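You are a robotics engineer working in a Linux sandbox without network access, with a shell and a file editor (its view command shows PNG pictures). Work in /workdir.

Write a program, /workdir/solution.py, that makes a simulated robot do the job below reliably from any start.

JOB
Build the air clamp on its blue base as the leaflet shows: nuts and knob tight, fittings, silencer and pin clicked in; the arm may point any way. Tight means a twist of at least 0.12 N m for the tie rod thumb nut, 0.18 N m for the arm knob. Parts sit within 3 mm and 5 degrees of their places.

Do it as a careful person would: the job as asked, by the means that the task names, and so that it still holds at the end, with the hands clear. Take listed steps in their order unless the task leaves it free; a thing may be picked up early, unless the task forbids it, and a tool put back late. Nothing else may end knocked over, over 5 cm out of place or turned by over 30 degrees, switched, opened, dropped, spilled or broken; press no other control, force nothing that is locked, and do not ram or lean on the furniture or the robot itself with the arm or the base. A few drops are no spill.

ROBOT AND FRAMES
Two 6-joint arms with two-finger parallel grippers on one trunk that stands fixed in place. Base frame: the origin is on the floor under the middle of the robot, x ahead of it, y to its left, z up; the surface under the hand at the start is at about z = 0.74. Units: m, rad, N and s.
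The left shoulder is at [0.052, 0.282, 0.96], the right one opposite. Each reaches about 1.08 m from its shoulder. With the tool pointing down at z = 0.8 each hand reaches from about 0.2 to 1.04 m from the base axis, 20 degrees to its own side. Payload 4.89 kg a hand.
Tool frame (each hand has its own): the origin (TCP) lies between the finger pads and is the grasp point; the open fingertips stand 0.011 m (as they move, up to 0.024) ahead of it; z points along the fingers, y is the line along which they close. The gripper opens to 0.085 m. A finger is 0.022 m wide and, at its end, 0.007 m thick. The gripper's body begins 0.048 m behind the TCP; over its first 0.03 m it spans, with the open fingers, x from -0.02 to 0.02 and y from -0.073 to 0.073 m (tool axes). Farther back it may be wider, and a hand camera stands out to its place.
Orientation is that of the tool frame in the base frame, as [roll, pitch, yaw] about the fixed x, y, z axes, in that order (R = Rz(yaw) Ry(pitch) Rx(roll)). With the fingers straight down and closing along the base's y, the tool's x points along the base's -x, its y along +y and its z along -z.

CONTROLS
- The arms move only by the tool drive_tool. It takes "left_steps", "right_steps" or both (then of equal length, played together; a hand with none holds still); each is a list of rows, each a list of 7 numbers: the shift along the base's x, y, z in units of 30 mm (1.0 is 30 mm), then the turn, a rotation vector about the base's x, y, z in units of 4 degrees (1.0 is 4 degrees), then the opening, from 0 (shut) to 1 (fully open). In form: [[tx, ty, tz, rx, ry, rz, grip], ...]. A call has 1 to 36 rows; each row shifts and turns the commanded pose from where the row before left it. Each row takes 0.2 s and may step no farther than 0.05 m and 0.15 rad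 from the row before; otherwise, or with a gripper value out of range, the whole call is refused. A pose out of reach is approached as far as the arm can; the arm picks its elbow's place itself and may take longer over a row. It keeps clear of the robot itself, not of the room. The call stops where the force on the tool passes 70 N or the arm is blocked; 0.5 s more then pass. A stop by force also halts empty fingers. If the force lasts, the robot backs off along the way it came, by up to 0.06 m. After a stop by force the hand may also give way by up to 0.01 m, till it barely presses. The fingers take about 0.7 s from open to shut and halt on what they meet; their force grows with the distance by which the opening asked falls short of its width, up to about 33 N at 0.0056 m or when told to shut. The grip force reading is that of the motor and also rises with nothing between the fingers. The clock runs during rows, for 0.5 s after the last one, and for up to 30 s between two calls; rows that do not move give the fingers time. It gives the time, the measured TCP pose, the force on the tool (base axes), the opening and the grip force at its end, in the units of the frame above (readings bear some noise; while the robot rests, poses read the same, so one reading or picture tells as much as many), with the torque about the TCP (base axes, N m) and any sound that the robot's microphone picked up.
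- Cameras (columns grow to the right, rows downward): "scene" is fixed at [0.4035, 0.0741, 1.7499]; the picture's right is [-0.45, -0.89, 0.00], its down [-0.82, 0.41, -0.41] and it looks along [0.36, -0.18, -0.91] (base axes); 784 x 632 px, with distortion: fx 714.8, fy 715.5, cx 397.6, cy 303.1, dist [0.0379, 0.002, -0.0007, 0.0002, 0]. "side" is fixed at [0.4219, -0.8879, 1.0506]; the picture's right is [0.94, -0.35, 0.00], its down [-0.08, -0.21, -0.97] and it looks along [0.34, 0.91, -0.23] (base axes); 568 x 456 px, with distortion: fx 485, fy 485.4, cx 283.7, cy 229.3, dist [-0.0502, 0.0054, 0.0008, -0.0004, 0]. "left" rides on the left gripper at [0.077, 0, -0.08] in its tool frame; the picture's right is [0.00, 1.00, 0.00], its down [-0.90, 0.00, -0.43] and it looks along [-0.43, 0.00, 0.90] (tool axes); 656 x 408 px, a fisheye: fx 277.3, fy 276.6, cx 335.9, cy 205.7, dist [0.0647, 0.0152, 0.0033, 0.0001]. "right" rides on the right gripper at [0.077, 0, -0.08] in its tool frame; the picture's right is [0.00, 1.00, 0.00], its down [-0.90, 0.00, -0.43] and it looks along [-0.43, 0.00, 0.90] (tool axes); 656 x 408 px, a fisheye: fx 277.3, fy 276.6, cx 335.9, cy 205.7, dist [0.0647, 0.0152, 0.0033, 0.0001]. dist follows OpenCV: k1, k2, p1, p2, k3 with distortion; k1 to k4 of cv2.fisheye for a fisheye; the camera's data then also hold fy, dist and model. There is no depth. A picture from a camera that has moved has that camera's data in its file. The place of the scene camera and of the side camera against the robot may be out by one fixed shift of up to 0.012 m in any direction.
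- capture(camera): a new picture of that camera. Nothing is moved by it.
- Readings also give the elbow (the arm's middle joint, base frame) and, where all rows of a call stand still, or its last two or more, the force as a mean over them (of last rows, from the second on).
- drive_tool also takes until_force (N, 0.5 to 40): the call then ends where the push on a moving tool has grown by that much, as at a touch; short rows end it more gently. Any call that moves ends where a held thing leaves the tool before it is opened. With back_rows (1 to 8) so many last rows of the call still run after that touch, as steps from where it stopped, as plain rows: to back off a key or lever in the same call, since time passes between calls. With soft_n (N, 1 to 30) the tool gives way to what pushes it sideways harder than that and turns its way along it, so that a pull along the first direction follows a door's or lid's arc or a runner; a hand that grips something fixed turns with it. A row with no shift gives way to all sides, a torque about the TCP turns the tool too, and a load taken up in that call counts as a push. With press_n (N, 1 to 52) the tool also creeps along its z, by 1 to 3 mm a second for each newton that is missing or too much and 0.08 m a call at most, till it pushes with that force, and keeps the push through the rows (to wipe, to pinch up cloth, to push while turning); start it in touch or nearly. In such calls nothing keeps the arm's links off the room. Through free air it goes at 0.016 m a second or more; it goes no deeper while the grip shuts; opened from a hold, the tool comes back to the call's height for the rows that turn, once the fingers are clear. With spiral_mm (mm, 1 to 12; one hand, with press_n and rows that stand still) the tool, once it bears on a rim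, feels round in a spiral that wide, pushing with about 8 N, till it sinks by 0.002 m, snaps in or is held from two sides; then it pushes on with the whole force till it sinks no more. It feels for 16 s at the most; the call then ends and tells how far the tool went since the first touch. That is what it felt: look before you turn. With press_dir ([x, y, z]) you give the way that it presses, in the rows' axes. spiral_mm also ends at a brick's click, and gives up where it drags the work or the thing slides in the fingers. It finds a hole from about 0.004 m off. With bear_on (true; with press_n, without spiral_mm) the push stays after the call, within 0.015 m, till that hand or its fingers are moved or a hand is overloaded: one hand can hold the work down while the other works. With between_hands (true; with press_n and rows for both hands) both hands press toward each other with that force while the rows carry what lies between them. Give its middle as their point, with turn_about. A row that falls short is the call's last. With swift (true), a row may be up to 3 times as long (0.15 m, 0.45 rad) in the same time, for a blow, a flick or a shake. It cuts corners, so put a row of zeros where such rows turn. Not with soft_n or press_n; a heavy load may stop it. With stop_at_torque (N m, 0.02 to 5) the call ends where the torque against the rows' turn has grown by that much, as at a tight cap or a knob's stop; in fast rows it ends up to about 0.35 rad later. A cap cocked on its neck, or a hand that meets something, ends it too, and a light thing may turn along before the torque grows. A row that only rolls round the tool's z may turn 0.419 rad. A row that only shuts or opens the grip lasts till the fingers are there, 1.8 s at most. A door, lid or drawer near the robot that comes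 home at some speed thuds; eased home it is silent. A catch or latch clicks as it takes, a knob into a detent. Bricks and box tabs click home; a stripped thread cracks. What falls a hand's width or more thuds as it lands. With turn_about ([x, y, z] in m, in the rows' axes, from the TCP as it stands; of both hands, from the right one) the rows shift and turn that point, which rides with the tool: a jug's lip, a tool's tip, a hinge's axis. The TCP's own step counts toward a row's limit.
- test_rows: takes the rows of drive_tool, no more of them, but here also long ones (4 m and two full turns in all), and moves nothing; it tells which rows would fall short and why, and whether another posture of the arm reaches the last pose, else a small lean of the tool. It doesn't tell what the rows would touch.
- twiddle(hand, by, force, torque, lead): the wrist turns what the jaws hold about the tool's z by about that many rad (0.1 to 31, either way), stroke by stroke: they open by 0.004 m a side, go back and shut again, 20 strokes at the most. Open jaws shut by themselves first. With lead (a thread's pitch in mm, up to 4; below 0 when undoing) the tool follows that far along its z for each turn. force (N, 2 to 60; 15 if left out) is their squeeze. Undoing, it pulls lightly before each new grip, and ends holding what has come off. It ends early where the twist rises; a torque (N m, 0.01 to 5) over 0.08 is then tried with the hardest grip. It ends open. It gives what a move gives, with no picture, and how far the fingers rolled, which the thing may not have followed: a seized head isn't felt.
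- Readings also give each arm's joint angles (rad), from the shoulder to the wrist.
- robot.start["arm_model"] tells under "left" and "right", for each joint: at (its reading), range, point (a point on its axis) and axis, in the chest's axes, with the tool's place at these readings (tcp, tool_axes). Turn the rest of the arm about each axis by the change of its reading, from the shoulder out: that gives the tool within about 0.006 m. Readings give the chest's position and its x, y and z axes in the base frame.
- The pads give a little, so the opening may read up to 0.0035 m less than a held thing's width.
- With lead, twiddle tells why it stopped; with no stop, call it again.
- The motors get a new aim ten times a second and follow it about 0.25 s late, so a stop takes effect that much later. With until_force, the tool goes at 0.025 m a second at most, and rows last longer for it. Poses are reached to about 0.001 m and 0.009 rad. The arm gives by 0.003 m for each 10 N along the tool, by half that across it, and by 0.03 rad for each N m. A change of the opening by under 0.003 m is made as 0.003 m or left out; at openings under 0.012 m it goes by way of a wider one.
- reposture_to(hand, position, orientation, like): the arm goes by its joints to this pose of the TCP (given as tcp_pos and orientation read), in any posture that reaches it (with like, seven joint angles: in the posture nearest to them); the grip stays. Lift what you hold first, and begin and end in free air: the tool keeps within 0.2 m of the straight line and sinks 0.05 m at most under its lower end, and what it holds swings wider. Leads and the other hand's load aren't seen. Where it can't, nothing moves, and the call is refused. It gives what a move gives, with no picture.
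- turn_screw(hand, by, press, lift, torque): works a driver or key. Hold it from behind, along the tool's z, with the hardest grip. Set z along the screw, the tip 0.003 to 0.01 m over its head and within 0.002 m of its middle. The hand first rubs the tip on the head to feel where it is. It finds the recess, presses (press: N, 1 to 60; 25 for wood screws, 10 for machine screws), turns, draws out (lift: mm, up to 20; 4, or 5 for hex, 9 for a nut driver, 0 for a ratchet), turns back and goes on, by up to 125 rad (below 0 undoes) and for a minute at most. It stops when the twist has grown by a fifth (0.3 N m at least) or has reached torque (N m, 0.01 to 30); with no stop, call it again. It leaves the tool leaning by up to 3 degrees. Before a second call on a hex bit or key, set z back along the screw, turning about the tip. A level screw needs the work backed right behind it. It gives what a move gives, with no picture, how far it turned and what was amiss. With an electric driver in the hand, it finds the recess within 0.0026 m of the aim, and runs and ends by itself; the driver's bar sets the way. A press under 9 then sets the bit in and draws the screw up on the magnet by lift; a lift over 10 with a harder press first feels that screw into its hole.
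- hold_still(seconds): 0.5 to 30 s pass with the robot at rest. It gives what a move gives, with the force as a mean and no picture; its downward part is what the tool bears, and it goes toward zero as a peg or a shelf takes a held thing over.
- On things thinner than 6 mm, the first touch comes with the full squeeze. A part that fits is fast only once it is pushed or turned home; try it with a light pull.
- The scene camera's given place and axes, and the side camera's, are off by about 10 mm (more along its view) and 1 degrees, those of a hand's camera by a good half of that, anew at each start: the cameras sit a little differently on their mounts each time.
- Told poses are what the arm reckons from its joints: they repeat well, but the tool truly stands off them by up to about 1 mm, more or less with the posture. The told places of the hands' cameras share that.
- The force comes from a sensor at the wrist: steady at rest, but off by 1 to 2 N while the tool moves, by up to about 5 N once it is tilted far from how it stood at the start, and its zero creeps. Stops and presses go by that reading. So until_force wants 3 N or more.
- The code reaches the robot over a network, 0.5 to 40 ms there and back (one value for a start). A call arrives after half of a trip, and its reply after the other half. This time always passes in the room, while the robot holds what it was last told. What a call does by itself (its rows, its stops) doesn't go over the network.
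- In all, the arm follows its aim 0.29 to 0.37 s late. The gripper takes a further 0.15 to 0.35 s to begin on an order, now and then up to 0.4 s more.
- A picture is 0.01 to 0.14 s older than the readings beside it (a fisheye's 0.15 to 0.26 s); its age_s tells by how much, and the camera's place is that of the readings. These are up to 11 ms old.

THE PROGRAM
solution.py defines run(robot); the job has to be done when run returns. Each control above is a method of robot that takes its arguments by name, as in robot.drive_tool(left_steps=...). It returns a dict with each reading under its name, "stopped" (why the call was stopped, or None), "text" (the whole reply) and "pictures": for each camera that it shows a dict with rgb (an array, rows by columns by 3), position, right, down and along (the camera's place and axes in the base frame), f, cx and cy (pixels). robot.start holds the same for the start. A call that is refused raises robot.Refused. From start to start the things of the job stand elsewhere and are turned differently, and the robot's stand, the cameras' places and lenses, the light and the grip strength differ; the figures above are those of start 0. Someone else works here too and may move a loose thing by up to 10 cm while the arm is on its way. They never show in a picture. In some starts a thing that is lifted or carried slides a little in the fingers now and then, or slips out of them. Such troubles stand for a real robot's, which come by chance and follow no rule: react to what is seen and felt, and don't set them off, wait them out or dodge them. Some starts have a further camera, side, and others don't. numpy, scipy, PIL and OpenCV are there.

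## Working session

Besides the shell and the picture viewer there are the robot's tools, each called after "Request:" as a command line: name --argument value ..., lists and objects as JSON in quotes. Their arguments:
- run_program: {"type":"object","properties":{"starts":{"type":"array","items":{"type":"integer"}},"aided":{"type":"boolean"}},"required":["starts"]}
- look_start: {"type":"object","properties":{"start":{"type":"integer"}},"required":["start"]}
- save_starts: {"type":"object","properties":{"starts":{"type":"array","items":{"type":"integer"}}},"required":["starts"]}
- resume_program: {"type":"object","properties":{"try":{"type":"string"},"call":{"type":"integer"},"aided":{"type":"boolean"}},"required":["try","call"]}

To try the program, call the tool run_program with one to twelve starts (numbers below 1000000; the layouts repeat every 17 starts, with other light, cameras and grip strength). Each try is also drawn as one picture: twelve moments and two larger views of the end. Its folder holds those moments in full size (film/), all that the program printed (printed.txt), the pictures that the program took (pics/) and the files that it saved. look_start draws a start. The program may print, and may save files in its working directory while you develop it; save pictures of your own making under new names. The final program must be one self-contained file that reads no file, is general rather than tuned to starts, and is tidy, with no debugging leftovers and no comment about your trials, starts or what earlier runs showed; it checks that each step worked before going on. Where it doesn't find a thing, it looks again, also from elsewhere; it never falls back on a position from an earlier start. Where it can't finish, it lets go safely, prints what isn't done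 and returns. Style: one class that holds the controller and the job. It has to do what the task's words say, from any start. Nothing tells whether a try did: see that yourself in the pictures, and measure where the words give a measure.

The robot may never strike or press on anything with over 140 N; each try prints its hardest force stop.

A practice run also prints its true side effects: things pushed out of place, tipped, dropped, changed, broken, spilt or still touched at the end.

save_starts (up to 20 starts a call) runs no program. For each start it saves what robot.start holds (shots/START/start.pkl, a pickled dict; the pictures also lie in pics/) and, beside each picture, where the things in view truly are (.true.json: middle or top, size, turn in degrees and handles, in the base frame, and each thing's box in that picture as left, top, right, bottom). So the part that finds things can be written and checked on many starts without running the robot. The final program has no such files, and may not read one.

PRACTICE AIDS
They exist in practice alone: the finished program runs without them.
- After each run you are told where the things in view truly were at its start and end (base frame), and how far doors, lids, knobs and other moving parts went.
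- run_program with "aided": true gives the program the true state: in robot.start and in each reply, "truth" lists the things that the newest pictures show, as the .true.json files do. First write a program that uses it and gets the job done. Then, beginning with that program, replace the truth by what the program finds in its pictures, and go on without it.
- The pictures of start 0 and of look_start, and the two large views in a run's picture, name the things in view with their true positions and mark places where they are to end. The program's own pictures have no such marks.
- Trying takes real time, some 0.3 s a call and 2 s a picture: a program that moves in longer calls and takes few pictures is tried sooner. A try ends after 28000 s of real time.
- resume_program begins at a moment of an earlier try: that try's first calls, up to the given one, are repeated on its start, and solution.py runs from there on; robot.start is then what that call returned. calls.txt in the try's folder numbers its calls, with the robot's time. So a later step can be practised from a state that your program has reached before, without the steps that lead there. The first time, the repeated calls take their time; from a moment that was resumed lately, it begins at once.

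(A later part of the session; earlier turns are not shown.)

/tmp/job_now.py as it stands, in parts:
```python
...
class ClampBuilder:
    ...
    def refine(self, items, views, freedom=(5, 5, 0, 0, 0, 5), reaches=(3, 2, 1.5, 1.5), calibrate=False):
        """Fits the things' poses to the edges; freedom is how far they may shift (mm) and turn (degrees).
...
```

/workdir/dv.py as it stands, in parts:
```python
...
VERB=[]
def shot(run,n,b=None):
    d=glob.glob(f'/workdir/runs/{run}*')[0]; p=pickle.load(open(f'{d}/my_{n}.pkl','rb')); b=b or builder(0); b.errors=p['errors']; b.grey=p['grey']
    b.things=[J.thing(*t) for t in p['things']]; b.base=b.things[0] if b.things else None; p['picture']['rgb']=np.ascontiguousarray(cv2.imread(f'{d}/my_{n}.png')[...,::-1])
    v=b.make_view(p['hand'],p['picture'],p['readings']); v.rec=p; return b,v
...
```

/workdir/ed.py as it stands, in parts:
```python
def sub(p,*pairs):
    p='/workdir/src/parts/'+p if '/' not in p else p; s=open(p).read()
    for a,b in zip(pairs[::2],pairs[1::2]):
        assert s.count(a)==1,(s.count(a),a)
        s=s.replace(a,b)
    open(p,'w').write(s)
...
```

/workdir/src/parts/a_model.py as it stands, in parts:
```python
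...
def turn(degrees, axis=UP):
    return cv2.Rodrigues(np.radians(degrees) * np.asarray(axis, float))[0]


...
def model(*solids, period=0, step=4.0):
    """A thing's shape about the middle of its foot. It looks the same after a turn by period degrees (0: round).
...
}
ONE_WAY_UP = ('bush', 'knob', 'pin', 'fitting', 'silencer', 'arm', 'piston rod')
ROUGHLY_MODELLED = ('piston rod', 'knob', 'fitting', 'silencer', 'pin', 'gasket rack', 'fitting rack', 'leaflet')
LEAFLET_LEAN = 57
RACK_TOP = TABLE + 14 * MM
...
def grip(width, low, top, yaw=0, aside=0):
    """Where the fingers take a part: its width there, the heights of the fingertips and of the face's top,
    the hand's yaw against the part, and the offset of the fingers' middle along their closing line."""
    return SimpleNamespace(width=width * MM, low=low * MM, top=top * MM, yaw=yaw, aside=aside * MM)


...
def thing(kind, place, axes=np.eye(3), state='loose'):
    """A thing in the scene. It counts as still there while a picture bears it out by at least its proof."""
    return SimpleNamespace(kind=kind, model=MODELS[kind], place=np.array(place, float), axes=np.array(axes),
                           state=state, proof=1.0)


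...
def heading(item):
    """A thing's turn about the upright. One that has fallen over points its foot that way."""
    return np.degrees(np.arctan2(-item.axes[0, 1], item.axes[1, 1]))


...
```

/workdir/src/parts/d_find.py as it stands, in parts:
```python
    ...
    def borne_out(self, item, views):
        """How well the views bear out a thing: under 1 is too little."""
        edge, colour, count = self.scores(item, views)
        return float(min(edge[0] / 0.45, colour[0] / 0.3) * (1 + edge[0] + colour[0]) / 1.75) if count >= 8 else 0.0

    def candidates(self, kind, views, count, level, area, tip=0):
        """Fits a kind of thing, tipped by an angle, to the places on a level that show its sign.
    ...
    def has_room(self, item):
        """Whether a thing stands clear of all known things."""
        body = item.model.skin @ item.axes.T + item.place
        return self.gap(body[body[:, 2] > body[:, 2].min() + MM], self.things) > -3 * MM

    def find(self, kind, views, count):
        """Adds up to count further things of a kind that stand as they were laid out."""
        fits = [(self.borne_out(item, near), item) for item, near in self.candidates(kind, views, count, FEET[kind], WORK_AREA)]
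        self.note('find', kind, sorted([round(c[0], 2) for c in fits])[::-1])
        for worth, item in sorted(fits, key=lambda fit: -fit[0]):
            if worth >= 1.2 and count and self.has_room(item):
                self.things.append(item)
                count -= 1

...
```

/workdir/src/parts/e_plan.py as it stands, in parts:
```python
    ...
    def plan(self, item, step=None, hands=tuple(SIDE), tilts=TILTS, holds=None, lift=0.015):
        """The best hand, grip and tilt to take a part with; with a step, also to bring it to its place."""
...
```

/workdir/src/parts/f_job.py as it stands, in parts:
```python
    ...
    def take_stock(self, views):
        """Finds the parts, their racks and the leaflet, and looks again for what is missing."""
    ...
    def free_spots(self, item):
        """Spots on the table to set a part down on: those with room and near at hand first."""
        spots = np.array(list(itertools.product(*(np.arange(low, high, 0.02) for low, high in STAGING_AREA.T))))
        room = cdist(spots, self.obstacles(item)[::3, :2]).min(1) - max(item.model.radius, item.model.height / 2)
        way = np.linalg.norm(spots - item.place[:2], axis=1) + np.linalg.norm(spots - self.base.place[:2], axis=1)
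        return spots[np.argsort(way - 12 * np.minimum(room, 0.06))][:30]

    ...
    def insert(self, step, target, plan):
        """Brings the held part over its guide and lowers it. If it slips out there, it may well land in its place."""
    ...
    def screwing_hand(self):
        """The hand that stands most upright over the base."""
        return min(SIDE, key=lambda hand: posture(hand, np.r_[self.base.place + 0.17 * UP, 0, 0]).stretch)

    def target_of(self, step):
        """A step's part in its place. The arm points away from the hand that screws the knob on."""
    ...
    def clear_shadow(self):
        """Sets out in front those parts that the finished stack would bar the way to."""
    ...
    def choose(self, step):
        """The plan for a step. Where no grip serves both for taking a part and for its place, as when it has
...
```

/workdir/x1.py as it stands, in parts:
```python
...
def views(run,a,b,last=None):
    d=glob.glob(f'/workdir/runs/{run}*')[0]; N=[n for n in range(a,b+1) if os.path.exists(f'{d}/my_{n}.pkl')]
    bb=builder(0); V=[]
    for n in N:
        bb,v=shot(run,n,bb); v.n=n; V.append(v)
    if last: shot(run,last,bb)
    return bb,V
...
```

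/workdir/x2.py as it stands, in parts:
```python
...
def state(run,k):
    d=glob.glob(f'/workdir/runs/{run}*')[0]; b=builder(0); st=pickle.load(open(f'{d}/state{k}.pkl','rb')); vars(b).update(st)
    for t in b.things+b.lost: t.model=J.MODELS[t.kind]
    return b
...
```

```bash
cd /workdir; sed -n 261,600p src/parts/f_job.py
```

```text
                    enough = max(enough, 8 * MM)
                self.note('spiral', item.kind, (item.place - target.place) * 1000, self.readings[hand + '_ft_force'])
                goal[:2] = self.pose(hand)[:2]
            if item.place[2] - target.place[2] < enough:
                if plan.short and self.pose(hand)[2] < goal[2] - MM:
                    self.drive(hand, [goal])
                return True
        return False

    def lift_off(self, step, target):
        """Draws the held part up until it is clear of its guide."""
        hand, rise = self.held.hand, target.place[2] + step.top + 0.01 - self.held.item.place[2]
        self.feel(hand, raised(self.pose(hand), max(rise, MM)), 12)

    def insert(self, step, target, plan):
        """Brings the held part over its guide and lowers it. If it slips out there, it may well land in its place."""
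        try:
            for _ in range(2):
                above = self.holding_at(target.place + (step.top + 0.012) * UP, plan.put)
                self.travel(plan.hand, drawn_in(plan.hand, above))
                self.allow_for_slide()
                if self.lower(step, target, plan):
                    return
                self.lift_off(step, target)
            raise RuntimeError(f'the {step.kind} does not go in')
        except RuntimeError:
            if self.held or np.linalg.norm((plan.item.place - target.place)[:2]) > 4 * MM:
                raise
            self.things.append(self.lost.pop())

    def check_seated(self, item):
        """Looks whether a part has reached its seat: from where the hand is, then from several sides."""
        views = [self.look(self.at_work)]
        self.follow_base(views)
        seat = item.place
        for least in (0.8, 0.6):
            item.place = seat
            self.study(item, views[-1])
            self.search(item, views, 0.5 * MM, 0.5 * MM, rises=MM * np.arange(-4, 56))
            rise, worth = item.place[2] - seat[2], self.borne_out(item, views)
            self.note('seated', item.kind, rise * 1000, round(worth, 2))
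            if worth >= least and rise < 4.5 * MM:
                item.place = seat
                return
            if least > 0.6:
                views += self.circle(seat)
        if worth < 0.6:
            self.lose(item)
        item.state, item.proof, self.placed = 'stuck', 0.5, None
        raise RuntimeError(f'the {item.kind} is not in its seat')

    def tighten(self, hand, item, pose):
        """Turns a nut or knob on slowly with the hardest grip. Tells whether it became tight."""
        torque = THREADS[item.kind][1]
        self.drive(hand, [pose])
        self.roll(hand, self.wind(hand) + 20)
        self.set_fingers(hand, 0)
        self.roll(hand, self.wind(hand) - 55, pace=2, stop_at_torque=torque)
        self.note('tighten', self.readings[hand + '_ft_torque'], self.wind(hand), self.opening(hand) * 1000, self.readings['stopped'])
        return 'torque' in (self.readings['stopped'] or '') or self.readings[hand + '_ft_torque'][2] > 0.75 * torque

    def turn_down(self, plan):
        """Runs a nut or knob down its thread with a light grip, stroke by stroke, and tightens it."""
        hand, item, width, (lead, _) = plan.hand, plan.item, plan.hold.width, THREADS[plan.item.kind]
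        level, sunk, travelled = self.wind(hand), 0.0, 0.0
        try:
            for _ in range(14):
                sink = min(travelled, 4 * MM) - sunk
                self.roll(hand, STROKE_END, sink=sink)
                sunk += sink
                self.set_fingers(hand, width - 3 * MM)
                if self.opening(hand) < width - 2.4 * MM:
                    self.lose(item)
                    raise RuntimeError(f'the {item.kind} is not on its thread')
                free = self.roll(hand, -STROKE_END, stop_at_torque=0.08)
                travelled += lead * (STROKE_END - self.wind(hand)) / 360
                self.note('stroke', travelled * 1000, self.opening(hand) * 1000, self.readings[hand + '_gripper_force'], self.readings[hand + '_ft_force'], self.readings[hand + '_ft_torque'])
                self.set_fingers(hand, width + 0.008)
                if not free:
                    self.roll(hand, level)
                    if self.tighten(hand, item, raised(plan.take, -sunk)):
                        return
                    self.set_fingers(hand, width + 0.008)
            raise RuntimeError(f'the {item.kind} does not become tight')
        finally:
            self.set_fingers(hand, width + 0.008)
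            self.roll(hand, level)

    @contextlib.contextmanager
    def arm_forked(self, hand):
        """Keeps a hand's open fingers on both sides of the arm meanwhile, so that it cannot turn with the knob."""
        arm = self.of_kind('arm')[0]
        pose = unwound(hand, np.r_[0, 0, 0, heading(arm) + 180, 60])
        pose[:3] = arm.place + 26 * MM * arm.axes[:, 0] + 4 * MM * UP - fingertip(0.025) * tool_axes(pose)[:, 2]
        outside = pose + np.r_[0.04 * arm.axes[:, 0] + 0.04 * UP, 0, 0]
        try:
            self.follow(hand, self.route(hand, outside, 0.05), 0.05)
            self.feel(hand, pose, 5)
            self.set_fingers(hand, 0.025)
            self.note('fork', (self.pose(hand) - pose)[:3] * 1000, self.opening(hand) * 1000, self.readings[hand + '_ft_force'])
            yield
        finally:
            self.set_fingers(hand, 0.05)
            if np.linalg.norm((self.pose(hand) - pose)[:3]) < 0.05:
                self.follow(hand, [self.pose(hand), outside])
            self.park(hand)

    def screw(self, item):
        """Screws on a nut or knob that rests on its thread, with the hand as upright as its reach allows."""
        hands = (self.screwing_hand(),) if item.kind == 'knob' else tuple(SIDE)
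        plans = (self.plan(item, hands=hands, tilts=[tilt], lift=2 * MM) for tilt in range(13))
        plan = next(filter(None, plans), None)
        if not plan:
            raise RuntimeError(f'no hand can turn the {item.kind}')
        self.note('screw', item.kind, plan.hand, plan.take)
        self.reach_for(plan, plan.take)
        other = next(hand for hand in SIDE if hand != plan.hand)
        with self.arm_forked(other) if item.kind == 'knob' else contextlib.nullcontext():
            self.turn_down(plan)
        self.withdraw(plan.hand)
        item.place = item.place - 6 * MM * UP

    def click(self, item):
        """Presses a push fit home with the shut fingertips."""
        if self.snapped:
            return
        height = item.model.height / MM
        plan = self.plan(item, holds=[grip(0, height, height + 0.5)])
        if not plan:
            raise RuntimeError(f'no hand can press the {item.kind}')
        self.travel(plan.hand, drawn_in(plan.hand, raised(plan.take, 0.014)), 0)
        if self.feel(plan.hand, raised(plan.take, -7 * MM), 4):
            self.lose(item)
            raise RuntimeError(f'the {item.kind} is not in its hole')
        self.note('top', item.kind, (self.pose(plan.hand) - plan.take)[2] * 1000, plan.hand, plan.take)
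        for force in (20, 26, 32):
            self.press(plan.hand, force)
            self.note('pressed', (self.pose(plan.hand) - plan.take)[:3] * 1000)
            if self.snapped:
                return self.withdraw(plan.hand)
        raise RuntimeError(f'the {item.kind} does not click in')

    # ---------------------------------------------------------------- the job

    def screwing_hand(self):
        """The hand that stands most upright over the base."""
        return min(SIDE, key=lambda hand: posture(hand, np.r_[self.base.place + 0.17 * UP, 0, 0]).stretch)

    def target_of(self, step):
        """A step's part in its place. The arm points away from the hand that screws the knob on."""
        target = thing(step.kind, self.base.place + self.base.axes @ step.at, self.base.axes, step.state)
        if step.kind == 'arm':
            target.axes = turn(-100 * SIDE[self.screwing_hand()])
            target.place += 29 * MM * target.axes[:, 0]
        if step.kind == 'pin':
            arm = self.of_kind('arm')[0]
            target.place[:2] = (arm.place + 32 * MM * arm.axes[:, 0])[:2]
        return target

    def clear_shadow(self):
        """Sets out in front those parts that the finished stack would bar the way to."""
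        for item in [item for item in self.things if item.state == 'loose' and item.place[2] < RACK_HOLES - MM]:
            last = max(index for index, step in enumerate(STEPS) if step.kind == item.kind)
            if np.linalg.norm(item.place - self.base.place) > 0.17 or item.place[0] < self.base.place[0] - 0.03:
                continue
            present, earlier = self.things, {step.kind for step in STEPS[:last]} - {item.kind}
            stack = [self.target_of(step) for step in STEPS[:last]]
            self.things = [other for other in present if other.kind not in earlier] + stack
            barred = not self.plan(item)
            self.things = present
            plan = barred and self.plan(item)
            if plan:
                self.note('shadowed', item.kind)
                self.take(plan)
                self.set_down(heading(self.base))

    def best_plan(self, items, step=None):
        return min(filter(None, (self.plan(item, step) for item in items)), key=lambda plan: plan.cost, default=None)

    def make_way(self, items):
        """A plan to take away the loose neighbour that hems in one of these parts most."""
        def crowding(other):
            return self.gap(points_of(other), items)

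        present, fallback = self.things, None
        others = [other for other in present if other.state == 'loose' and other.kind != items[0].kind]
        for plan in filter(None, map(self.plan, sorted(others, key=crowding)[:4])):
            self.things = [other for other in present if other is not plan.item]
            helps = self.best_plan(items)
            self.things, fallback = present, fallback or plan
            if helps:
                return plan
        return fallback

    def choose(self, step):
        """The plan for a step. Where no grip serves both for taking a part and for its place, as when it has
        fallen over or is hemmed in, the part or its neighbour is first set down on a free spot."""
        for _ in range(6):
            items = self.of_kind(step.kind, 'stuck') or self.of_kind(step.kind, 'loose')
            plan = self.best_plan(filter(stands, items), step)
            if plan:
                return plan
            plan = self.best_plan(items) or self.make_way(items)
            if not plan:
                break
            self.take(plan)
            self.set_down(heading(self.target_of(step)))
        raise RuntimeError(f'no {step.kind} can be taken')

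    def align_square(self, yaw):
        """Pinches the rod's square, which spins freely, and turns it to this yaw."""
        hand, rod = self.screwing_hand(), self.of_kind('piston rod')[0]
        bearing = posture(hand, np.r_[rod.place, 0, 0]).bearing
        yaw = bearing + wrap(yaw - bearing, 90)
        tilt = next(tilt for tilt in TILTS if within_reach(hand, raised(grip_pose(SQUARE_GRIP, rod, yaw, tilt), 0.005)))
        for turned in (0, 40, -35):
            first, last = (grip_pose(SQUARE_GRIP, rod, yaw + angle, tilt) for angle in (turned, 0))
            self.travel(hand, drawn_in(hand, raised(first, 0.03)), 0.024)
            self.feel(hand, first, 4)
            self.set_fingers(hand, 0)
            self.drive(hand, between(self.pose(hand), last, 5 * MM, 4), rest=2)
            width = self.opening(hand)
            self.note('square', width * 1000)
            self.set_fingers(hand, 0.024)
            self.withdraw(hand)
            if 6 * MM < width < 9.6 * MM:
                return
        raise RuntimeError("the rod's square does not turn into line")

    def measure_arm(self):
        """Finds just where the arm points, now that it is clamped."""
        arm = self.of_kind('arm')[0]
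        views = self.circle(arm.place)
        self.search(arm, views, 0.008, 0.001, np.arange(-12, 13, 2))
        self.refine([arm], views, reaches=(2, 1.5))
        self.note('arm', self.borne_out(arm, views), heading(arm), (arm.place - 29 * MM * arm.axes[:, 0] - self.base.place) * 1000)

    def bring(self, step):
        """Takes a part and lets it go in its place."""
        if step.kind == 'pin':
            self.measure_arm()
        target = self.target_of(step)
        if step.kind == 'arm' and not self.of_kind('arm', 'stuck'):
            self.align_square(heading(target))
        plan = self.choose(step)
        item, self.snapped = plan.item, False
        self.take(plan)
        if item.state == 'stuck':
            self.lift_off(step, target)
        self.insert(step, target, plan)
        if step.finish and self.held:
            target.place[:2] = item.place[:2]
        item.place, item.axes, item.state, self.placed = target.place, target.axes, step.state, item
        self.release(plan.hand)

    def mount(self, step):
        """Brings a part to its place, makes it fast and checks it."""
        if not self.placed:
            self.bring(step)
        if step.finish:
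            (self.screw if step.finish == 'screw' else self.click)(self.placed)
            self.follow_base([self.look(self.at_work)])
        else:
            self.check_seated(self.placed)

    def free_hand(self):
        """Sets down what is held, and draws the hand up."""
        if self.held:
            self.set_down(heading(self.base))
        elif self.at_work:
            self.release(self.at_work)

    def persist(self, action, *arguments):
        """Tries an action several times, and puts things right in between."""
        for attempt in range(TRIES):
            try:
                if attempt:
                    self.free_hand()
                while self.lost:
                    self.things.append(self.seek(self.lost[0].kind, self.lost[0].place))
                    self.lost.pop(0)
                if attempt > 1 and self.base:
                    self.follow_base(self.circle(points_of(self.anchor()).mean(0)))
                return action(*arguments)
            except RuntimeError as trouble:
                self.note('TROUBLE', trouble)
                if attempt == TRIES - 1:
                    raise

    def stand_clear(self):
        """Lets go of everything and takes the hand to its side."""
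        with contextlib.suppress(RuntimeError):
            self.free_hand()
        with contextlib.suppress(RuntimeError):
            if self.held:
                self.release(self.held.hand)
            if self.at_work:
                self.park(self.at_work)

    def prepare(self):
        self.persist(self.survey)
        self.persist(self.clear_shadow)

    def build(self):
        try:
            self.prepare()
            while self.done < len(STEPS):
                self.mark()
                self.persist(self.mount, STEPS[self.done])
                self.done, self.placed = self.done + 1, None
            print('The air clamp is built.')
        except RuntimeError as trouble:
            print(f'Stopped, as {trouble}. Not done:', ', '.join(step.kind for step in STEPS[self.done:]))
        self.stand_clear()


def run(robot):
    ClampBuilder(robot).build()
```

```bash
cd /workdir; cat src/dev_tail.py mk.py lg.sh ed.py dv.py x1.py x2.py x4.py
```

```text
# ======================================================================= development harness
import pickle as _pk, time as _tm, traceback as _tb, os as _os, resource as _rs
np.set_printoptions(precision=3, suppress=True, linewidth=400)


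NAMES = {'nut': 'tie rod thumb nut', 'gasket': 'cylinder gasket', 'buffer ring': 'buffer ring', 'barrel': 'cylinder barrel', 'piston rod': 'piston rod', 'piston ring': 'piston ring',
         'head': 'cylinder head', 'bush': 'rod bush', 'wiper': 'rod wiper', 'arm': 'clamp arm', 'knob': 'arm knob', 'pin': 'pressure pin', 'fitting': 'air fitting', 'silencer': 'silencer'}


class Spy:
    def __init__(s, robot, log, n=0):
        s.r, s.n, s.log, s.start, s.Refused, s.truth, s.t = robot, n, log, robot.start, robot.Refused, None, 0

    def __getattr__(s, name):
        f = getattr(s.r, name)

        def call(**kw):
            s.n += 1
            r = f(**kw)
            s.t = r.get('time', s.t)
            if name == 'capture':
                s.truth = r.get('truth')
            if r.get('stopped') and 'changed by as much' not in r['stopped'] or r.get('heard'):
                s.log('CALL', name, (r.get('stopped') or '')[:120], r.get('heard'))
            return r
        return call


class Dev(ClampBuilder):
    def __init__(s, robot):
        s.file, s.t0 = open('log.txt', 'w'), _tm.time()
        super().__init__(Spy(robot, s.note))
        if RESUME:
            state = _pk.load(open(RESUME, 'rb'))
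            s.robot.n = state.pop('n')
            vars(s).update(state)
            for item in s.things + s.lost:
                item.model = MODELS[item.kind]
                item.proof = getattr(item, 'proof', 1.0)

    def prepare(s):
        if not RESUME:
            super().prepare()

    def note(s, *words):
        if words[0] == 'aim' and not VERBOSE:
            return
        if words[0] == 'route' and words[1] == 0:
            return
        text = ' '.join(f'{w:.2f}' if isinstance(w, float) else str(w).replace('\n', '') for w in words)
        print(f'[{s.robot.n} {s.robot.t:.0f}s r{_tm.time() - s.t0:.0f}]', text.replace('np.float64', '').replace('array', ''), file=s.file, flush=True)
        if words[0] in ('TROUBLE', 'fallen_'):
            print(s.done, s.robot.n, text[:100])

    def mark(s):
        s.note('=== STEP', s.done, STEPS[s.done].kind, 'MB', _rs.getrusage(0).ru_maxrss // 1024)
        slim = lambda items: [SimpleNamespace(**{**vars(i), 'model': None}) for i in items]
        things = slim(s.things)
        _pk.dump(dict(n=s.robot.n, asked=s.asked, errors=s.errors, grey=s.grey, things=things, lost=slim(s.lost), base=things[0],
                      at_work=s.at_work, aims=s.aims, done=s.done), open(f'state{s.done}.pkl', 'wb'))
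        if s.done == STOP_AT:
            raise SystemExit

    def look(s, hand):
        picture = s.robot.capture(camera=hand)['pictures'][hand]
        n = s.robot.n
        cv2.imwrite(f'my_{n}.png', picture['rgb'][..., ::-1])
        _pk.dump(dict(hand=hand, picture={k: v for k, v in picture.items() if k != 'rgb'}, truth=s.robot.truth, errors=s.errors, grey=s.grey,
                      readings={k: v for k, v in s.readings.items() if k.startswith(hand)}, done=s.done,
                      held=s.held and next(i for i, t in enumerate(s.things) if t is s.held.item),
                      things=[(t.kind, t.place, t.axes, t.state) for t in s.things]), open(f'my_{n}.pkl', 'wb'))
        return s.make_view(hand, picture, s.readings)

    def true_of(s, item):
        T = [t for t in s.robot.truth or [] if t['name'] == NAMES.get(item.kind)]
        if T:
            t = min(T, key=lambda t: np.linalg.norm(np.array(t['centre']) - item.place))
            return (np.r_[t['centre'][:2], t['foot_top_z'][0]] - item.place) * 1000, t.get('yaw'), t.get('tilt')

    def lose(s, item):
        s.robot.capture(camera='scene')
        s.note('LOST', item.kind, item.place, [(t['centre'], t.get('yaw'), t.get('tilt')) for t in s.robot.truth or [] if t['name'] == NAMES.get(item.kind)])
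        super().lose(item)

    def study(s, item, view):
        s.note('truth-est', s.true_of(item))



def run(robot):
    dev = Dev(robot)
    try:
        dev.build()
    except SystemExit:
        print('stopped at', STOP_AT)
    except Exception:
        print(_tb.format_exc()[-900:])
        dev.note(_tb.format_exc())
    print('calls', dev.robot.n, 'real', round(_tm.time() - dev.t0), 'cpu', round(_tm.process_time()))
import sys,glob,re,pickle
src=''.join(open(f).read() for f in sorted(glob.glob('/workdir/src/parts/*.py')))
a=dict(x.split('=') for x in sys.argv[1:] if '=' in x)
if 'final' in sys.argv:
    out=''.join(l for l in src.splitlines(True) if not re.match(r'\s*self\.(note|study|mark)\(',l))
else:
    res=a.get('resume') and '/workdir/runs/'+a['resume'].split(':')[0]+'/state'+a['resume'].split(':')[1]+'.pkl'
    if res: print('call',pickle.load(open(res,'rb'))['n'])
    out=src+f"\n\nRESUME = {res!r}\nSTOP_AT = {a.get('stop',99)}\nVERBOSE = {a.get('v',0)}\n"+open('/workdir/src/dev_tail.py').read()
compile(out,'s','exec'); open('/workdir/solution.py','w').write(out); print(len(out.splitlines()),'lines')
# usage: lg.sh run from to [filter-out regex]
awk -F'[][ ]' -v a=$2 -v b=$3 '$2>=a && $2<=b' runs/$1/log.txt | grep -v "] aim\|${4:-zzzz}" | sed -e "s/'hold': namespace([^)]*), //; s/ r[0-9]*\]/]/; s/  */ /g; s/'cost': (\([0-9.]\{3\}\)[0-9]*)/\1/" | cut -c1-${W:-170}
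def sub(p,*pairs):
    p='/workdir/src/parts/'+p if '/' not in p else p; s=open(p).read()
    for a,b in zip(pairs[::2],pairs[1::2]):
        assert s.count(a)==1,(s.count(a),a)
        s=s.replace(a,b)
    open(p,'w').write(s)
def swap(p,start,end,new):
    p='/workdir/src/parts/'+p if '/' not in p else p; s=open(p).read()
    assert s.count(start)==1,(s.count(start),start)
    i=s.index(start); j=s.index(end,i+len(start)) if end else len(s)
    open(p,'w').write(s[:i]+new+s[j:])
import numpy as np, cv2, pickle, glob, sys, time, types, importlib.util
np.set_printoptions(precision=2, suppress=True, linewidth=200)
def source(): return ''.join(open(f).read() for f in sorted(glob.glob('/workdir/src/parts/*.py')))
open('/tmp/job_now.py','w').write(source())
sp=importlib.util.spec_from_file_location('job','/tmp/job_now.py'); J=importlib.util.module_from_spec(sp); sp.loader.exec_module(J)
from t1 import truth
SETS={0:'runs/027_start0',**{i:f'runs/028_start{i}' for i in (1,2,3,4,5,6,10,14)}}
NAMES={'tie rod thumb nut':'nut','cylinder gasket':'gasket','buffer ring':'buffer ring','cylinder barrel':'barrel','piston rod':'piston rod','piston ring':'piston ring','cylinder head':'head','rod bush':'bush','rod wiper':'wiper','clamp arm':'arm','arm knob':'knob'}
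J.ClampBuilder.note=lambda s,*w: VERB and print(*w)
VERB=[]
def shot(run,n,b=None):
    d=glob.glob(f'/workdir/runs/{run}*')[0]; p=pickle.load(open(f'{d}/my_{n}.pkl','rb')); b=b or builder(0); b.errors=p['errors']; b.grey=p['grey']
    b.things=[J.thing(*t) for t in p['things']]; b.base=b.things[0] if b.things else None; p['picture']['rgb']=np.ascontiguousarray(cv2.imread(f'{d}/my_{n}.png')[...,::-1])
    v=b.make_view(p['hand'],p['picture'],p['readings']); v.rec=p; return b,v
def builder(s=0):
    return J.ClampBuilder(types.SimpleNamespace(start=pickle.load(open(f'shots/{s%17}/start.pkl','rb'))))
def load(s):
    b=builder(s); V=[]
    for k,p in enumerate(pickle.load(open(SETS[s]+'/my_views.pkl','rb'))):
        p['rgb']=np.ascontiguousarray(cv2.imread(f'{SETS[s]}/my_{k}.png')[...,::-1]); v=b.make_view(p['hand'],p,p['now']); v.tag=p['tag']; v.k=k; V.append(v)
    return b,V
def true_thing(t):
    k=NAMES[t['name']]; yaw=t['yaw']-(90 if k in('gasket','barrel','head') else 0); R=J.turn(yaw)
    p=np.r_[t['centre'][:2],t['foot_top_z'][0]]
    return J.thing(k,p,R)
def overlay(b,v,items,scale=3,box=None,rot=True,plain=False,centre=None):
    im=cv2.resize(np.clip((v.lens['rgb']*128./v.grey)[...,::-1],0,255).astype(np.uint8),None,fx=scale,fy=scale,interpolation=cv2.INTER_CUBIC); U=[]
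    for it in items:
        P,u,n=b.seen_edges(v,it); U.append(u)
        if not plain:
            for q in (u+.5)*scale-.5: cv2.circle(im,(int(q[0]*16),int(q[1]*16)),14,(255,0,255),-1,cv2.LINE_AA,4)
    if box:
        it=items[0]; c=b.project(v,it.place+it.axes[:,2]*it.model.height/2 if centre is None else centre)*scale
        x=int(np.clip(c[0]-box[0]/2,0,im.shape[1]-box[0])); y=int(np.clip(c[1]-box[1]/2,0,im.shape[0]-box[1])); im=im[y:y+box[1],x:x+box[0]]
    return np.ascontiguousarray(im[::-1,::-1] if rot else im)
def grid(ims,cols):
    ims=list(ims)
    while len(ims)%cols: ims.append(np.zeros_like(ims[0]))
    return np.vstack([np.hstack(ims[i:i+cols]) for i in range(0,len(ims),cols)])
from dv import *
import os
def views(run,a,b,last=None):
    d=glob.glob(f'/workdir/runs/{run}*')[0]; N=[n for n in range(a,b+1) if os.path.exists(f'{d}/my_{n}.pkl')]
    bb=builder(0); V=[]
    for n in N:
        bb,v=shot(run,n,bb); v.n=n; V.append(v)
    if last: shot(run,last,bb)
    return bb,V
if __name__=='__main__':
    VERB.append(1)
    b,V=views('035_start15',0,68,103 if os.path.exists('runs/035_start15/my_103.pkl') else 104)
    print(len(V),[t.kind for t in b.things])
    print(b.seeds(J.SIGNS['arm'],J.TABLE,V,J.WORK_AREA,7))
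    b.find('arm',V)
    it=J.thing('arm',[.638,-.194,.74],J.turn(-105)); near=b.nearest_views(it,V,5)
    for k in (0,180):
        it=J.thing('arm',[.638,-.194,.74],J.turn(-105+k)); b.refine([it],near); print(b.borne_out(it,near),b.scores(it,near),it.place)
    cv2.imwrite('v/a.png',grid([overlay(b,v,[it],2,(400,300)) for v in near],3))
from dv import *
def state(run,k):
    d=glob.glob(f'/workdir/runs/{run}*')[0]; b=builder(0); st=pickle.load(open(f'{d}/state{k}.pkl','rb')); vars(b).update(st)
    for t in b.things+b.lost: t.model=J.MODELS[t.kind]
    return b
if __name__=='__main__':
    b=state('032_start8',14); arm=b.of_kind('arm')[0]; print(arm.place,J.heading(arm))
    for t in b.things:
        if t is not arm and np.linalg.norm(t.place[:2]-arm.place[:2])<.2: print(t.kind,t.place*1000,J.heading(t))
    for hand in J.SIDE:
      for hold in J.GRIPS['arm']:
        for tilt in (0,20,-20):
            for c,p in b.grip_poses(hand,arm,hold,tilt,.015): print(hand,hold.yaw,tilt,p,b.clearance(hand,p,hold.width+.013,b.obstacles())*1000)
    print(b.plan(arm))
from x1 import *
import re
J.ClampBuilder.note=lambda s,*w: setattr(s,'last',w)
def cases(starts,kinds=None):
    for s in starts:
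        L=open(f'runs/035_start{s}/log.txt').read()
        for k,a,c,x,y in re.findall(r'GLANCES (.*?) (\d+) (\d+) (\S+) (\S+)',L):
            if kinds and k not in kinds: continue
            b,V=views(f'035_start{s}',int(a)+1,int(c)); yield s,k,b,V,np.array([float(x),float(y)])/1000
if __name__=='__main__':
    ims=[]
    for s,k,b,V,spot in cases(eval(sys.argv[1]),sys.argv[2].split(',') if len(sys.argv)>2 else None):
        t=time.time(); it=b.find_fallen(k,V,spot+np.array([[-.16],[.16]]))
        print(s,k,f'{time.time()-t:.0f}s',' | '.join(f'{w:.2f} {(m*1000).round().astype(int)} {tip}' for w,m,tip in b.last[2]),flush=True)
        if it:
            for v in b.nearest_views(it,V,2): 
                im=overlay(b,v,[it],4,(230,230)); cv2.putText(im,f'{s} {k}',(3,12),0,.45,(0,0,255),1); ims.append(im)
    cv2.imwrite(sys.argv[3] if len(sys.argv)>3 else 'v/a.png',grid(ims,8))
```

```bash
cd /workdir; cat > y1.py <<'E'
from x1 import *
VERB.append(1)
for s in eval(sys.argv[1]):
    t=time.time()
    b,V=views(f'035_start{s}',0,68)
    d=glob.glob(f'runs/035_start{s}')[0]
    n=min(int(f.split('_')[-1][:-4]) for f in glob.glob(d+'/my_*.pkl') if int(f.split('_')[-1][:-4])>70)
    shot(f'035_start{s}',n,b)
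    old=b.things; b.things=[old[0]]; b.base=old[0]
    b.sweep=lambda shift: (print('SECOND SWEEP'),V)[1]
    b.take_stock(V)
    print(s,len(V),time.time()-t)
    for it in b.things:
        o=min([o for o in old if o.kind==it.kind],key=lambda o:np.linalg.norm(o.place-it.place),default=None)
        if o is None or np.linalg.norm(o.place-it.place)>.001: print('  ',it.kind,it.place*1000,o and (o.place-it.place)*1000)
E
(python y1.py "[11,15,9]" > /tmp/a.txt 2>&1 &) ; python y1.py "[12,13,16]" > /tmp/b.txt 2>&1; sleep 8; cat /tmp/a.txt /tmp/b.txt | cut -c1-150 | grep -v "^ *\[\|^$"
```

```text
leaflet [1.7764218024171934, 0.9594397263138076] [ 1.058 -0.093  0.74 ]
find gasket [2.91, 2.9, 2.75, 2.45, 0.91, 0.82, 0.59, 0.52]
find silencer [1.26, 0.24, 0.18, 0.13, 0.1]
find fitting [1.56, 1.45, 0.24, 0.16, 0.15, 0.12, 0.08, 0.07]
find head [2.8, 0.05]
find arm [2.38, 2.14, 0.18, 0.14]
find buffer ring [3.03, 2.68, 0.41, 0.2]
find piston ring [2.8, 0.19, 0.19, -0.06]
find piston rod [1.95, 0.37]
find bush [2.39, 0.71, 0.05]
find barrel [2.24, 0.22, 0.01, 0.0, -0.0]
find knob [2.59, 1.22, 0.79, 0.65, 0.36]
find wiper [2.39, 0.98, 0.88, 0.87, 0.41]
find pin [1.74, 0.47, 0.08, 0.01, -0.05]
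find nut [2.51, 2.33, 2.22, 2.08, 0.75, 0.14, 0.06, 0.04, 0.04, 0.04, 0.0, 0.0, -0.1, -0.15]
stock {} {'left': array([[-0.001,  0.007, -0.001],
11 32 32.53115773200989
   buffer ring [766.402 336.431 740.   ] [ 123.825 -271.668   -0.   ]
leaflet [1.4081421133472496, 1.982531785687558] [ 1.054 -0.042  0.74 ]
find gasket [2.95, 2.9, 2.17, 1.51, 1.49, 0.33, 0.2, 0.19]
find silencer [1.39, 0.37, 0.31, 0.2, 0.15]
find fitting [1.58, 1.55, 0.35, 0.19, 0.16, 0.11, 0.1, 0.06]
find head [2.14, 0.03]
find arm [2.63, 2.6, 0.2, 0.17]
find buffer ring [2.82, 2.56, 0.36, 0.32]
find piston ring [2.83, 0.54]
find piston rod [2.05, 0.35]
find bush [2.21, 0.4]
find barrel [2.49, 0.39, 0.17, 0.12, 0.01]
find knob [2.82, 0.93, 0.92, 0.89, 0.62]
find wiper [2.68, 1.01, 0.96, 0.44, 0.04]
find pin [1.2, 0.17, 0.06, -0.08, -0.2]
find nut [2.59, 2.44, 2.43, 2.15, 0.88, 0.53, 0.42, 0.36, 0.32, 0.17, 0.14, 0.13, 0.06, 0.03]
stock {'pin': 1} {'left': array([[-0.003,  0.004,  0.001],
SECOND SWEEP
find pin [1.2, 0.06, 0.0, -0.08, -0.19]
stock {'pin': 1} {'left': array([[-0.003,  0.004,  0.001],
15 32 43.145233154296875
   leaflet [1054.493  -42.196  740.   ] [-0.425  5.578 -0.   ]
   arm [ 638.296 -194.213  740.   ] None
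leaflet [2.023628904435866, 1.404556159015019] [1.062 0.075 0.74 ]
find gasket [2.99, 2.92, 2.1, 1.94, 0.64, 0.45, 0.24, 0.22]
find silencer [1.35, 0.31, 0.28, 0.22, 0.08]
find fitting [1.54, 1.47, 0.23, 0.17, 0.08, 0.07, 0.07, 0.05]
find head [3.06, 0.05]
find arm [2.63, 0.19, 0.15]
find buffer ring [2.85, 2.83, 0.44, 0.18]
find piston ring [2.54, 0.04]
find piston rod [2.06, 0.48, -0.03]
find bush [2.2]
find barrel [2.5, 0.4, 0.13, 0.09, 0.02]
find knob [2.43, 1.17, 0.79, 0.77, 0.61]
find wiper [2.47, 1.08, 0.8, 0.77, 0.65]
find pin [1.74, 0.19, -0.1, -0.12, -0.21]
find nut [2.26, 2.2, 2.07, 1.87, 0.79, 0.55, 0.42, 0.42, 0.0, -0.06, -0.08, -0.11, -0.18, -0.2]
stock {} {'left': array([[ 0.001, -0.001, -0.003],
9 32 34.9829638004303
leaflet [2.2895954212895426, 1.4826820889004542] [ 1.051 -0.104  0.74 ]
find gasket [2.95, 2.85, 2.81, 2.8, 1.4, 0.68, 0.58, 0.43]
find silencer [1.22, 0.26, 0.26, 0.23, 0.17]
find fitting [1.35, 1.3, 0.17, 0.15, 0.09, 0.03, -0.01, -0.02]
find head [2.78, 0.0]
find arm [2.58, 0.17, 0.15]
find buffer ring [2.92, 2.81, 0.38, 0.22]
find piston ring [2.73, 0.18]
find piston rod [2.0, 0.33, -0.02]
find bush [2.18, 0.18]
find barrel [2.3, 0.29, 0.26, 0.01, -0.02]
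find knob [2.61, 1.15, 1.0, 0.95, 0.52]
find wiper [2.45, 1.12, 1.01, 0.35, 0.22]
find pin [1.8, 0.5, 0.04, -0.11, -0.15]
find nut [2.51, 2.26, 2.22, 1.88, 0.37, 0.33, 0.32, 0.16, 0.11, 0.05, 0.04, -0.0, -0.04, -0.12]
stock {} {'left': array([[-0.004,  0.001,  0.004],
12 32 34.66174530982971
   leaflet [1050.885 -104.436  740.   ] [0.174 1.068 0.   ]
leaflet [1.9252036579501983, 1.716123382037941] [1.041 0.141 0.74 ]
find gasket [2.94, 2.93, 2.92, 1.23, 0.79, 0.54, 0.47, 0.45]
find silencer [1.41, 0.22, 0.22, 0.21, 0.19]
find fitting [1.6, 1.48, 0.25, 0.21, 0.2, 0.18, 0.11, 0.09]
find head [2.57]
find arm [1.9, 0.14, 0.12]
find buffer ring [2.88, 2.79, 0.38, 0.21]
find piston ring [2.85, 0.33, 0.14, -0.02]
find piston rod [1.95, 0.25]
find bush [2.47]
find barrel [2.34, 0.25, 0.07, 0.07, 0.06]
find knob [2.7, 1.13, 0.92, 0.91, 0.54]
find wiper [2.56, 0.99, 0.98, 0.73, 0.72]
find pin [1.79, 0.44, 0.12, -0.13, -0.17]
find nut [2.54, 2.36, 1.94, 1.38, 0.84, 0.48, 0.45, 0.09, 0.02, -0.01, -0.02, -0.11, -0.14, -0.15]
stock {} {'left': array([[ 0.003,  0.003,  0.008],
13 32 36.05740761756897
leaflet [2.1774586180094038, 1.5911227182071392] [ 1.072 -0.124  0.74 ]
find gasket [2.91, 2.9, 1.51, 0.75, 0.71, 0.67, 0.49, 0.4]
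find silencer [1.35, 0.4, 0.3, 0.26, 0.26]
find fitting [1.6, 1.49, 0.2, 0.13, 0.12, 0.12, 0.07, 0.04]
find head [2.91]
find arm [2.56, 2.49, 0.14, 0.09]
find buffer ring [2.59, 2.51, 0.47, 0.4]
find piston ring [2.73, 0.12]
find piston rod [1.99, 0.37]
find bush [2.4]
find barrel [2.48, 0.5, 0.13, 0.08, 0.02]
find knob [2.37, 1.05, 0.9, 0.88, 0.71]
find wiper [2.73, 0.89, 0.81, 0.29, 0.27]
find pin [1.83, 0.39, 0.2, 0.11, -0.11]
find nut [2.43, 2.39, 2.34, 2.22, 0.41, 0.25, 0.24, 0.23, 0.19, 0.15, 0.13, 0.1, 0.08, -0.02]
stock {} {'left': array([[-0.003, -0.003, -0.009],
16 32 36.900925159454346
```

```bash
cd /workdir; cat > /tmp/e.py <<'E'
import sys; sys.path.insert(0,'/workdir')
from ed import *
sub('d_find.py',"""            if worth >= 1.2 and count and self.has_room(item):
                self.things.append(item)
""","""            if worth >= (0.8 if kind in PUSH_FITS else 1.2) and count and self.has_room(item):
                item.proof = min(worth / 2, 1)
                self.things.append(item)
""")
sub('a_model.py',"""ONE_WAY_UP = ('bush', 'knob', 'pin', 'fitting', 'silencer', 'arm', 'piston rod')
ROUGHLY_MODELLED = ('piston rod', 'knob', 'fitting', 'silencer', 'pin', 'gasket rack', 'fitting rack', 'leaflet')
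""","""PUSH_FITS = ('pin', 'fitting', 'silencer')
ONE_WAY_UP = ('bush', 'knob', 'arm', 'piston rod', *PUSH_FITS)
ROUGHLY_MODELLED = ('piston rod', 'knob', 'gasket rack', 'fitting rack', 'leaflet', *PUSH_FITS)
""")
E
python /tmp/e.py; cat > y2.py <<'E'
from x1 import *
for s in eval(sys.argv[1]):
    b,V=views(f'035_start{s}',0,68)
    d=glob.glob(f'runs/035_start{s}')[0]
    n=min(int(f.split('_')[-1][:-4]) for f in glob.glob(d+'/my_*.pkl') if int(f.split('_')[-1][:-4])>70)
    shot(f'035_start{s}',n,b)
    b.things=[t for t in b.things if t.kind!='arm']
    T=[t for v in V for t in (v.rec['truth'] or []) if t['name']=='clamp arm']
    print(s,T[:1] and {k:T[0][k] for k in T[0] if k in('centre','yaw','handles')})
    for it,near in b.candidates('arm',V,1,J.TABLE,J.WORK_AREA):
        w=b.borne_out(it,near)
        if w>1:
            o=J.thing('arm',it.place,J.turn(180)@it.axes); b.refine([o],near)
            print('  ',it.place*1000,J.heading(it),w,'flipped',b.borne_out(o,near))
E
(python y2.py "[11,15,9]" > /tmp/a.txt 2>&1 &) ; python y2.py "[12,13,16]" > /tmp/b.txt 2>&1; sleep 3; cat /tmp/a.txt /tmp/b.txt | cut -c1-200
```

```text
11 {'centre': [0.725, 0.219, 0.747], 'yaw': 105.0}
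   [725.016 219.103 740.   ] 105.42785083956204 2.676332339463903 flipped 1.8751386601020725
   [725.023 219.139 740.   ] 105.39385820498975 2.6455055501542475 flipped 1.820366506219154
15 {'centre': [0.638, -0.194, 0.747], 'yaw': -105.0}
   [ 638.375 -194.212  740.   ] -105.35304148363588 2.6348475545183883 flipped 1.7987576803142606
   [ 638.483 -194.239  740.   ] -105.50757225633474 2.6019237310802517 flipped 1.8162291756196605
9 {'centre': [0.661, -0.089, 0.747], 'yaw': -63.0}
   [660.795 -89.423 740.   ] -63.26660220100211 2.6345730593206507 flipped 1.7845187531209235
12 {'centre': [0.708, -0.212, 0.747], 'yaw': -23.0}
   [ 707.714 -211.573  740.   ] -22.879123971676265 2.5752749798008048 flipped 1.8030281009277758
13 {'centre': [0.651, 0.0, 0.747], 'yaw': -10.0}
   [651.036  -0.182 740.   ] 170.22105102391458 1.8996594247372651 flipped 2.7195621014439686
16 {'centre': [0.66, -0.298, 0.747], 'yaw': -67.0}
   [ 659.294 -297.765  740.   ] -66.89833112229674 2.5648103611218076 flipped 1.7555376119677273
   [ 659.328 -297.781  740.   ] -66.97196941892884 2.4912137615756627 flipped 1.7191365727161685
```

```bash
cd /workdir; cat > y3.py <<'E'
from x2 import *
import os
for run in eval(sys.argv[1]):
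    ks=sorted(int(f.split('state')[-1][:-4]) for f in glob.glob(f'runs/{run}/state*.pkl'))
    b=state(run,0)
    for t in b.things: t.proof=1
    print('==',run,b.base.place*1000,J.heading(b.base),'screwing',b.screwing_hand(),ks[-1])
    def take(plan): b._t=plan; print('   TAKE for set-down',plan.item.kind,plan.item.place*1000,plan.hand,plan.take)
    def set_down(yaw):
        it=b._t.item; it.place=np.r_[b.free_spots(it)[0],J.TABLE]; it.axes=J.turn(yaw); print('     to',it.place*1000)
    b.take=take; b.set_down=set_down
    t=time.time(); b.clear_shadow(); print('shadow',round(time.time()-t))
    for k,st in enumerate(J.STEPS):
        t=time.time()
        try: p=b.choose(st)
        except RuntimeError as e: print(k,st.kind,'FAIL',e); continue
        tg=b.target_of(st); it=p.item; it.place,it.axes,it.state=tg.place,tg.axes,st.state; b.at_work=p.hand
        extra=''
        if st.finish=='screw':
            hands=(b.screwing_hand(),) if it.kind=='knob' else tuple(J.SIDE)
            q=next(filter(None,(b.plan(it,hands=hands,tilts=[tilt],lift=.002) for tilt in range(13))),None)
            extra=q and f'screw {q.hand} {q.take[3:]}'; it.place=it.place-[0,0,.006]
        if st.finish=='click':
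            h=it.model.height*1000; q=b.plan(it,holds=[J.grip(0,h,h+.5)]); extra=q and f'click {q.hand} {q.take[3:]}'
        print(k,st.kind,f'{p.cost:.1f}',p.hand,p.take[3:],p.put[3:],f'short {p.short*1000:.0f}',p.hold.aside or '',extra,f'{time.time()-t:.0f}s',flush=True)
E
ls runs | grep 032; (python y3.py "['032_start4']" > /tmp/a.txt 2>&1 &) ; python y3.py "['032_start8']" > /tmp/b.txt 2>&1; sleep 10; cat /tmp/a.txt /tmp/b.txt | cut -c1-200
```

```text
032_start1
032_start2
032_start3
032_start4
032_start5
032_start6
032_start7
032_start8
== 032_start4 [863.926 -60.37  740.   ] -0.08852783783566046 screwing right 19
shadow 0
0 buffer ring 0.5 right [30.002  0.   ] [74.911  0.   ] short 0   2s
1 gasket 3.5 left [-88.6  18. ] [-90.089  18.   ] short 43   0s
2 barrel 5.5 right [-125.006  -46.   ] [-90.089 -46.   ] short 17   0s
3 piston rod 0.3 right [30.003  5.   ] [14.911  5.   ] short 0   1s
4 piston ring 1.4 right [29.998  3.   ] [14.911  3.   ] short 47   1s
5 buffer ring 1.2 right [30.003  0.   ] [14.911  0.   ] short 39   1s
6 gasket 3.4 left [-90.019  30.   ] [-90.089  30.   ] short 18   0s
7 head 3.4 right [117.376  26.   ] [89.911 26.   ] short 9   1s
8 bush 0.3 right [15.001  0.   ] [14.911  0.   ] short 0   1s
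9 wiper 0.3 right [-30.   0.] [14.911  0.   ] short 0   1s
10 nut 0.0 right [0.003 0.   ] [29.911  0.   ] short 0  screw right [29.911  0.   ] 3s
11 nut 0.3 right [14.999  0.   ] [-30.089   0.   ] short 0  screw right [-30.089   0.   ] 2s
12 nut 0.8 right [-14.999   3.   ] [29.911  3.   ] short 0  screw right [29.911  3.   ] 1s
13 nut 0.2 right [14.997  0.   ] [-30.089   0.   ] short 0  screw right [-30.089   0.   ] 1s
   TAKE for set-down arm [995.185 -94.691 740.   ] right [ 0.993 -0.1    0.768 65.049 30.   ]
     to [680. -80. 740.]
14 arm 0.9 right [100.   0.] [100.   0.] short 0   0s
15 knob 1.2 right [15.  7.] [14.911  7.   ] short 0  screw right [14.911  0.   ] 0s
16 silencer 2.3 right [-15.295  18.   ] [-0.089 18.   ] short 0  click right [-0.089 14.   ] 7s
== 032_start8 [863.951  39.036 740.   ] -0.11761690625322589 screwing left 14
shadow 1
0 buffer ring 0.6 left [0.003 0.   ] [-75.118   0.   ] short 0   2s
1 gasket 0.8 left [87.846  0.   ] [-90.118   0.   ] short 4   0s
2 barrel 0.8 left [25.523  5.   ] [-90.118   5.   ] short 0   0s
3 piston rod 0.5 left [15.  5.] [-15.118   5.   ] short 0   1s
4 piston ring 1.5 left [14.997  5.   ] [-15.118   5.   ] short 47   1s
5 buffer ring 1.4 left [0.007 0.   ] [-15.118   0.   ] short 39   1s
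6 gasket 3.0 left [ 89.817 -28.   ] [ 89.882 -28.   ] short 19   0s
7 head 2.2 left [15.12 26.  ] [-90.118  26.   ] short 9   0s
8 bush 1.9 right [-0.008 10.   ] [29.882 10.   ] short 0   1s
9 wiper 1.4 left [-30.   5.] [-15.118   5.   ] short 0   1s
10 nut 0.6 right [-0.  0.] [29.882  0.   ] short 0  screw right [29.882  0.   ] 2s
11 nut 1.5 right [-0.001  7.   ] [59.882  7.   ] short 0  screw left [-30.118   5.   ] 2s
12 nut 2.1 right [ 0.001 14.   ] [29.882 14.   ] short 0  screw left [29.882  0.   ] 1s
13 nut 1.8 right [30.001 10.   ] [-0.118 10.   ] short 0  screw left [-30.118   0.   ] 1s
Traceback (most recent call last):
  File "/workdir/y3.py", line 15, in <module>
    try: p=b.choose(st)
           ~~~~~~~~^^^^
  File "/tmp/job_now.py", line 1508, in choose
    plan = self.best_plan(items) or self.make_way(items)
                                    ~~~~~~~~~~~~~^^^^^^^
  File "/tmp/job_now.py", line 1491, in make_way
    others = [other for other in present if other.state == 'loose' and other.kind != items[0].kind]
                                                                                     ~~~~~^^^
IndexError: list index out of range
```

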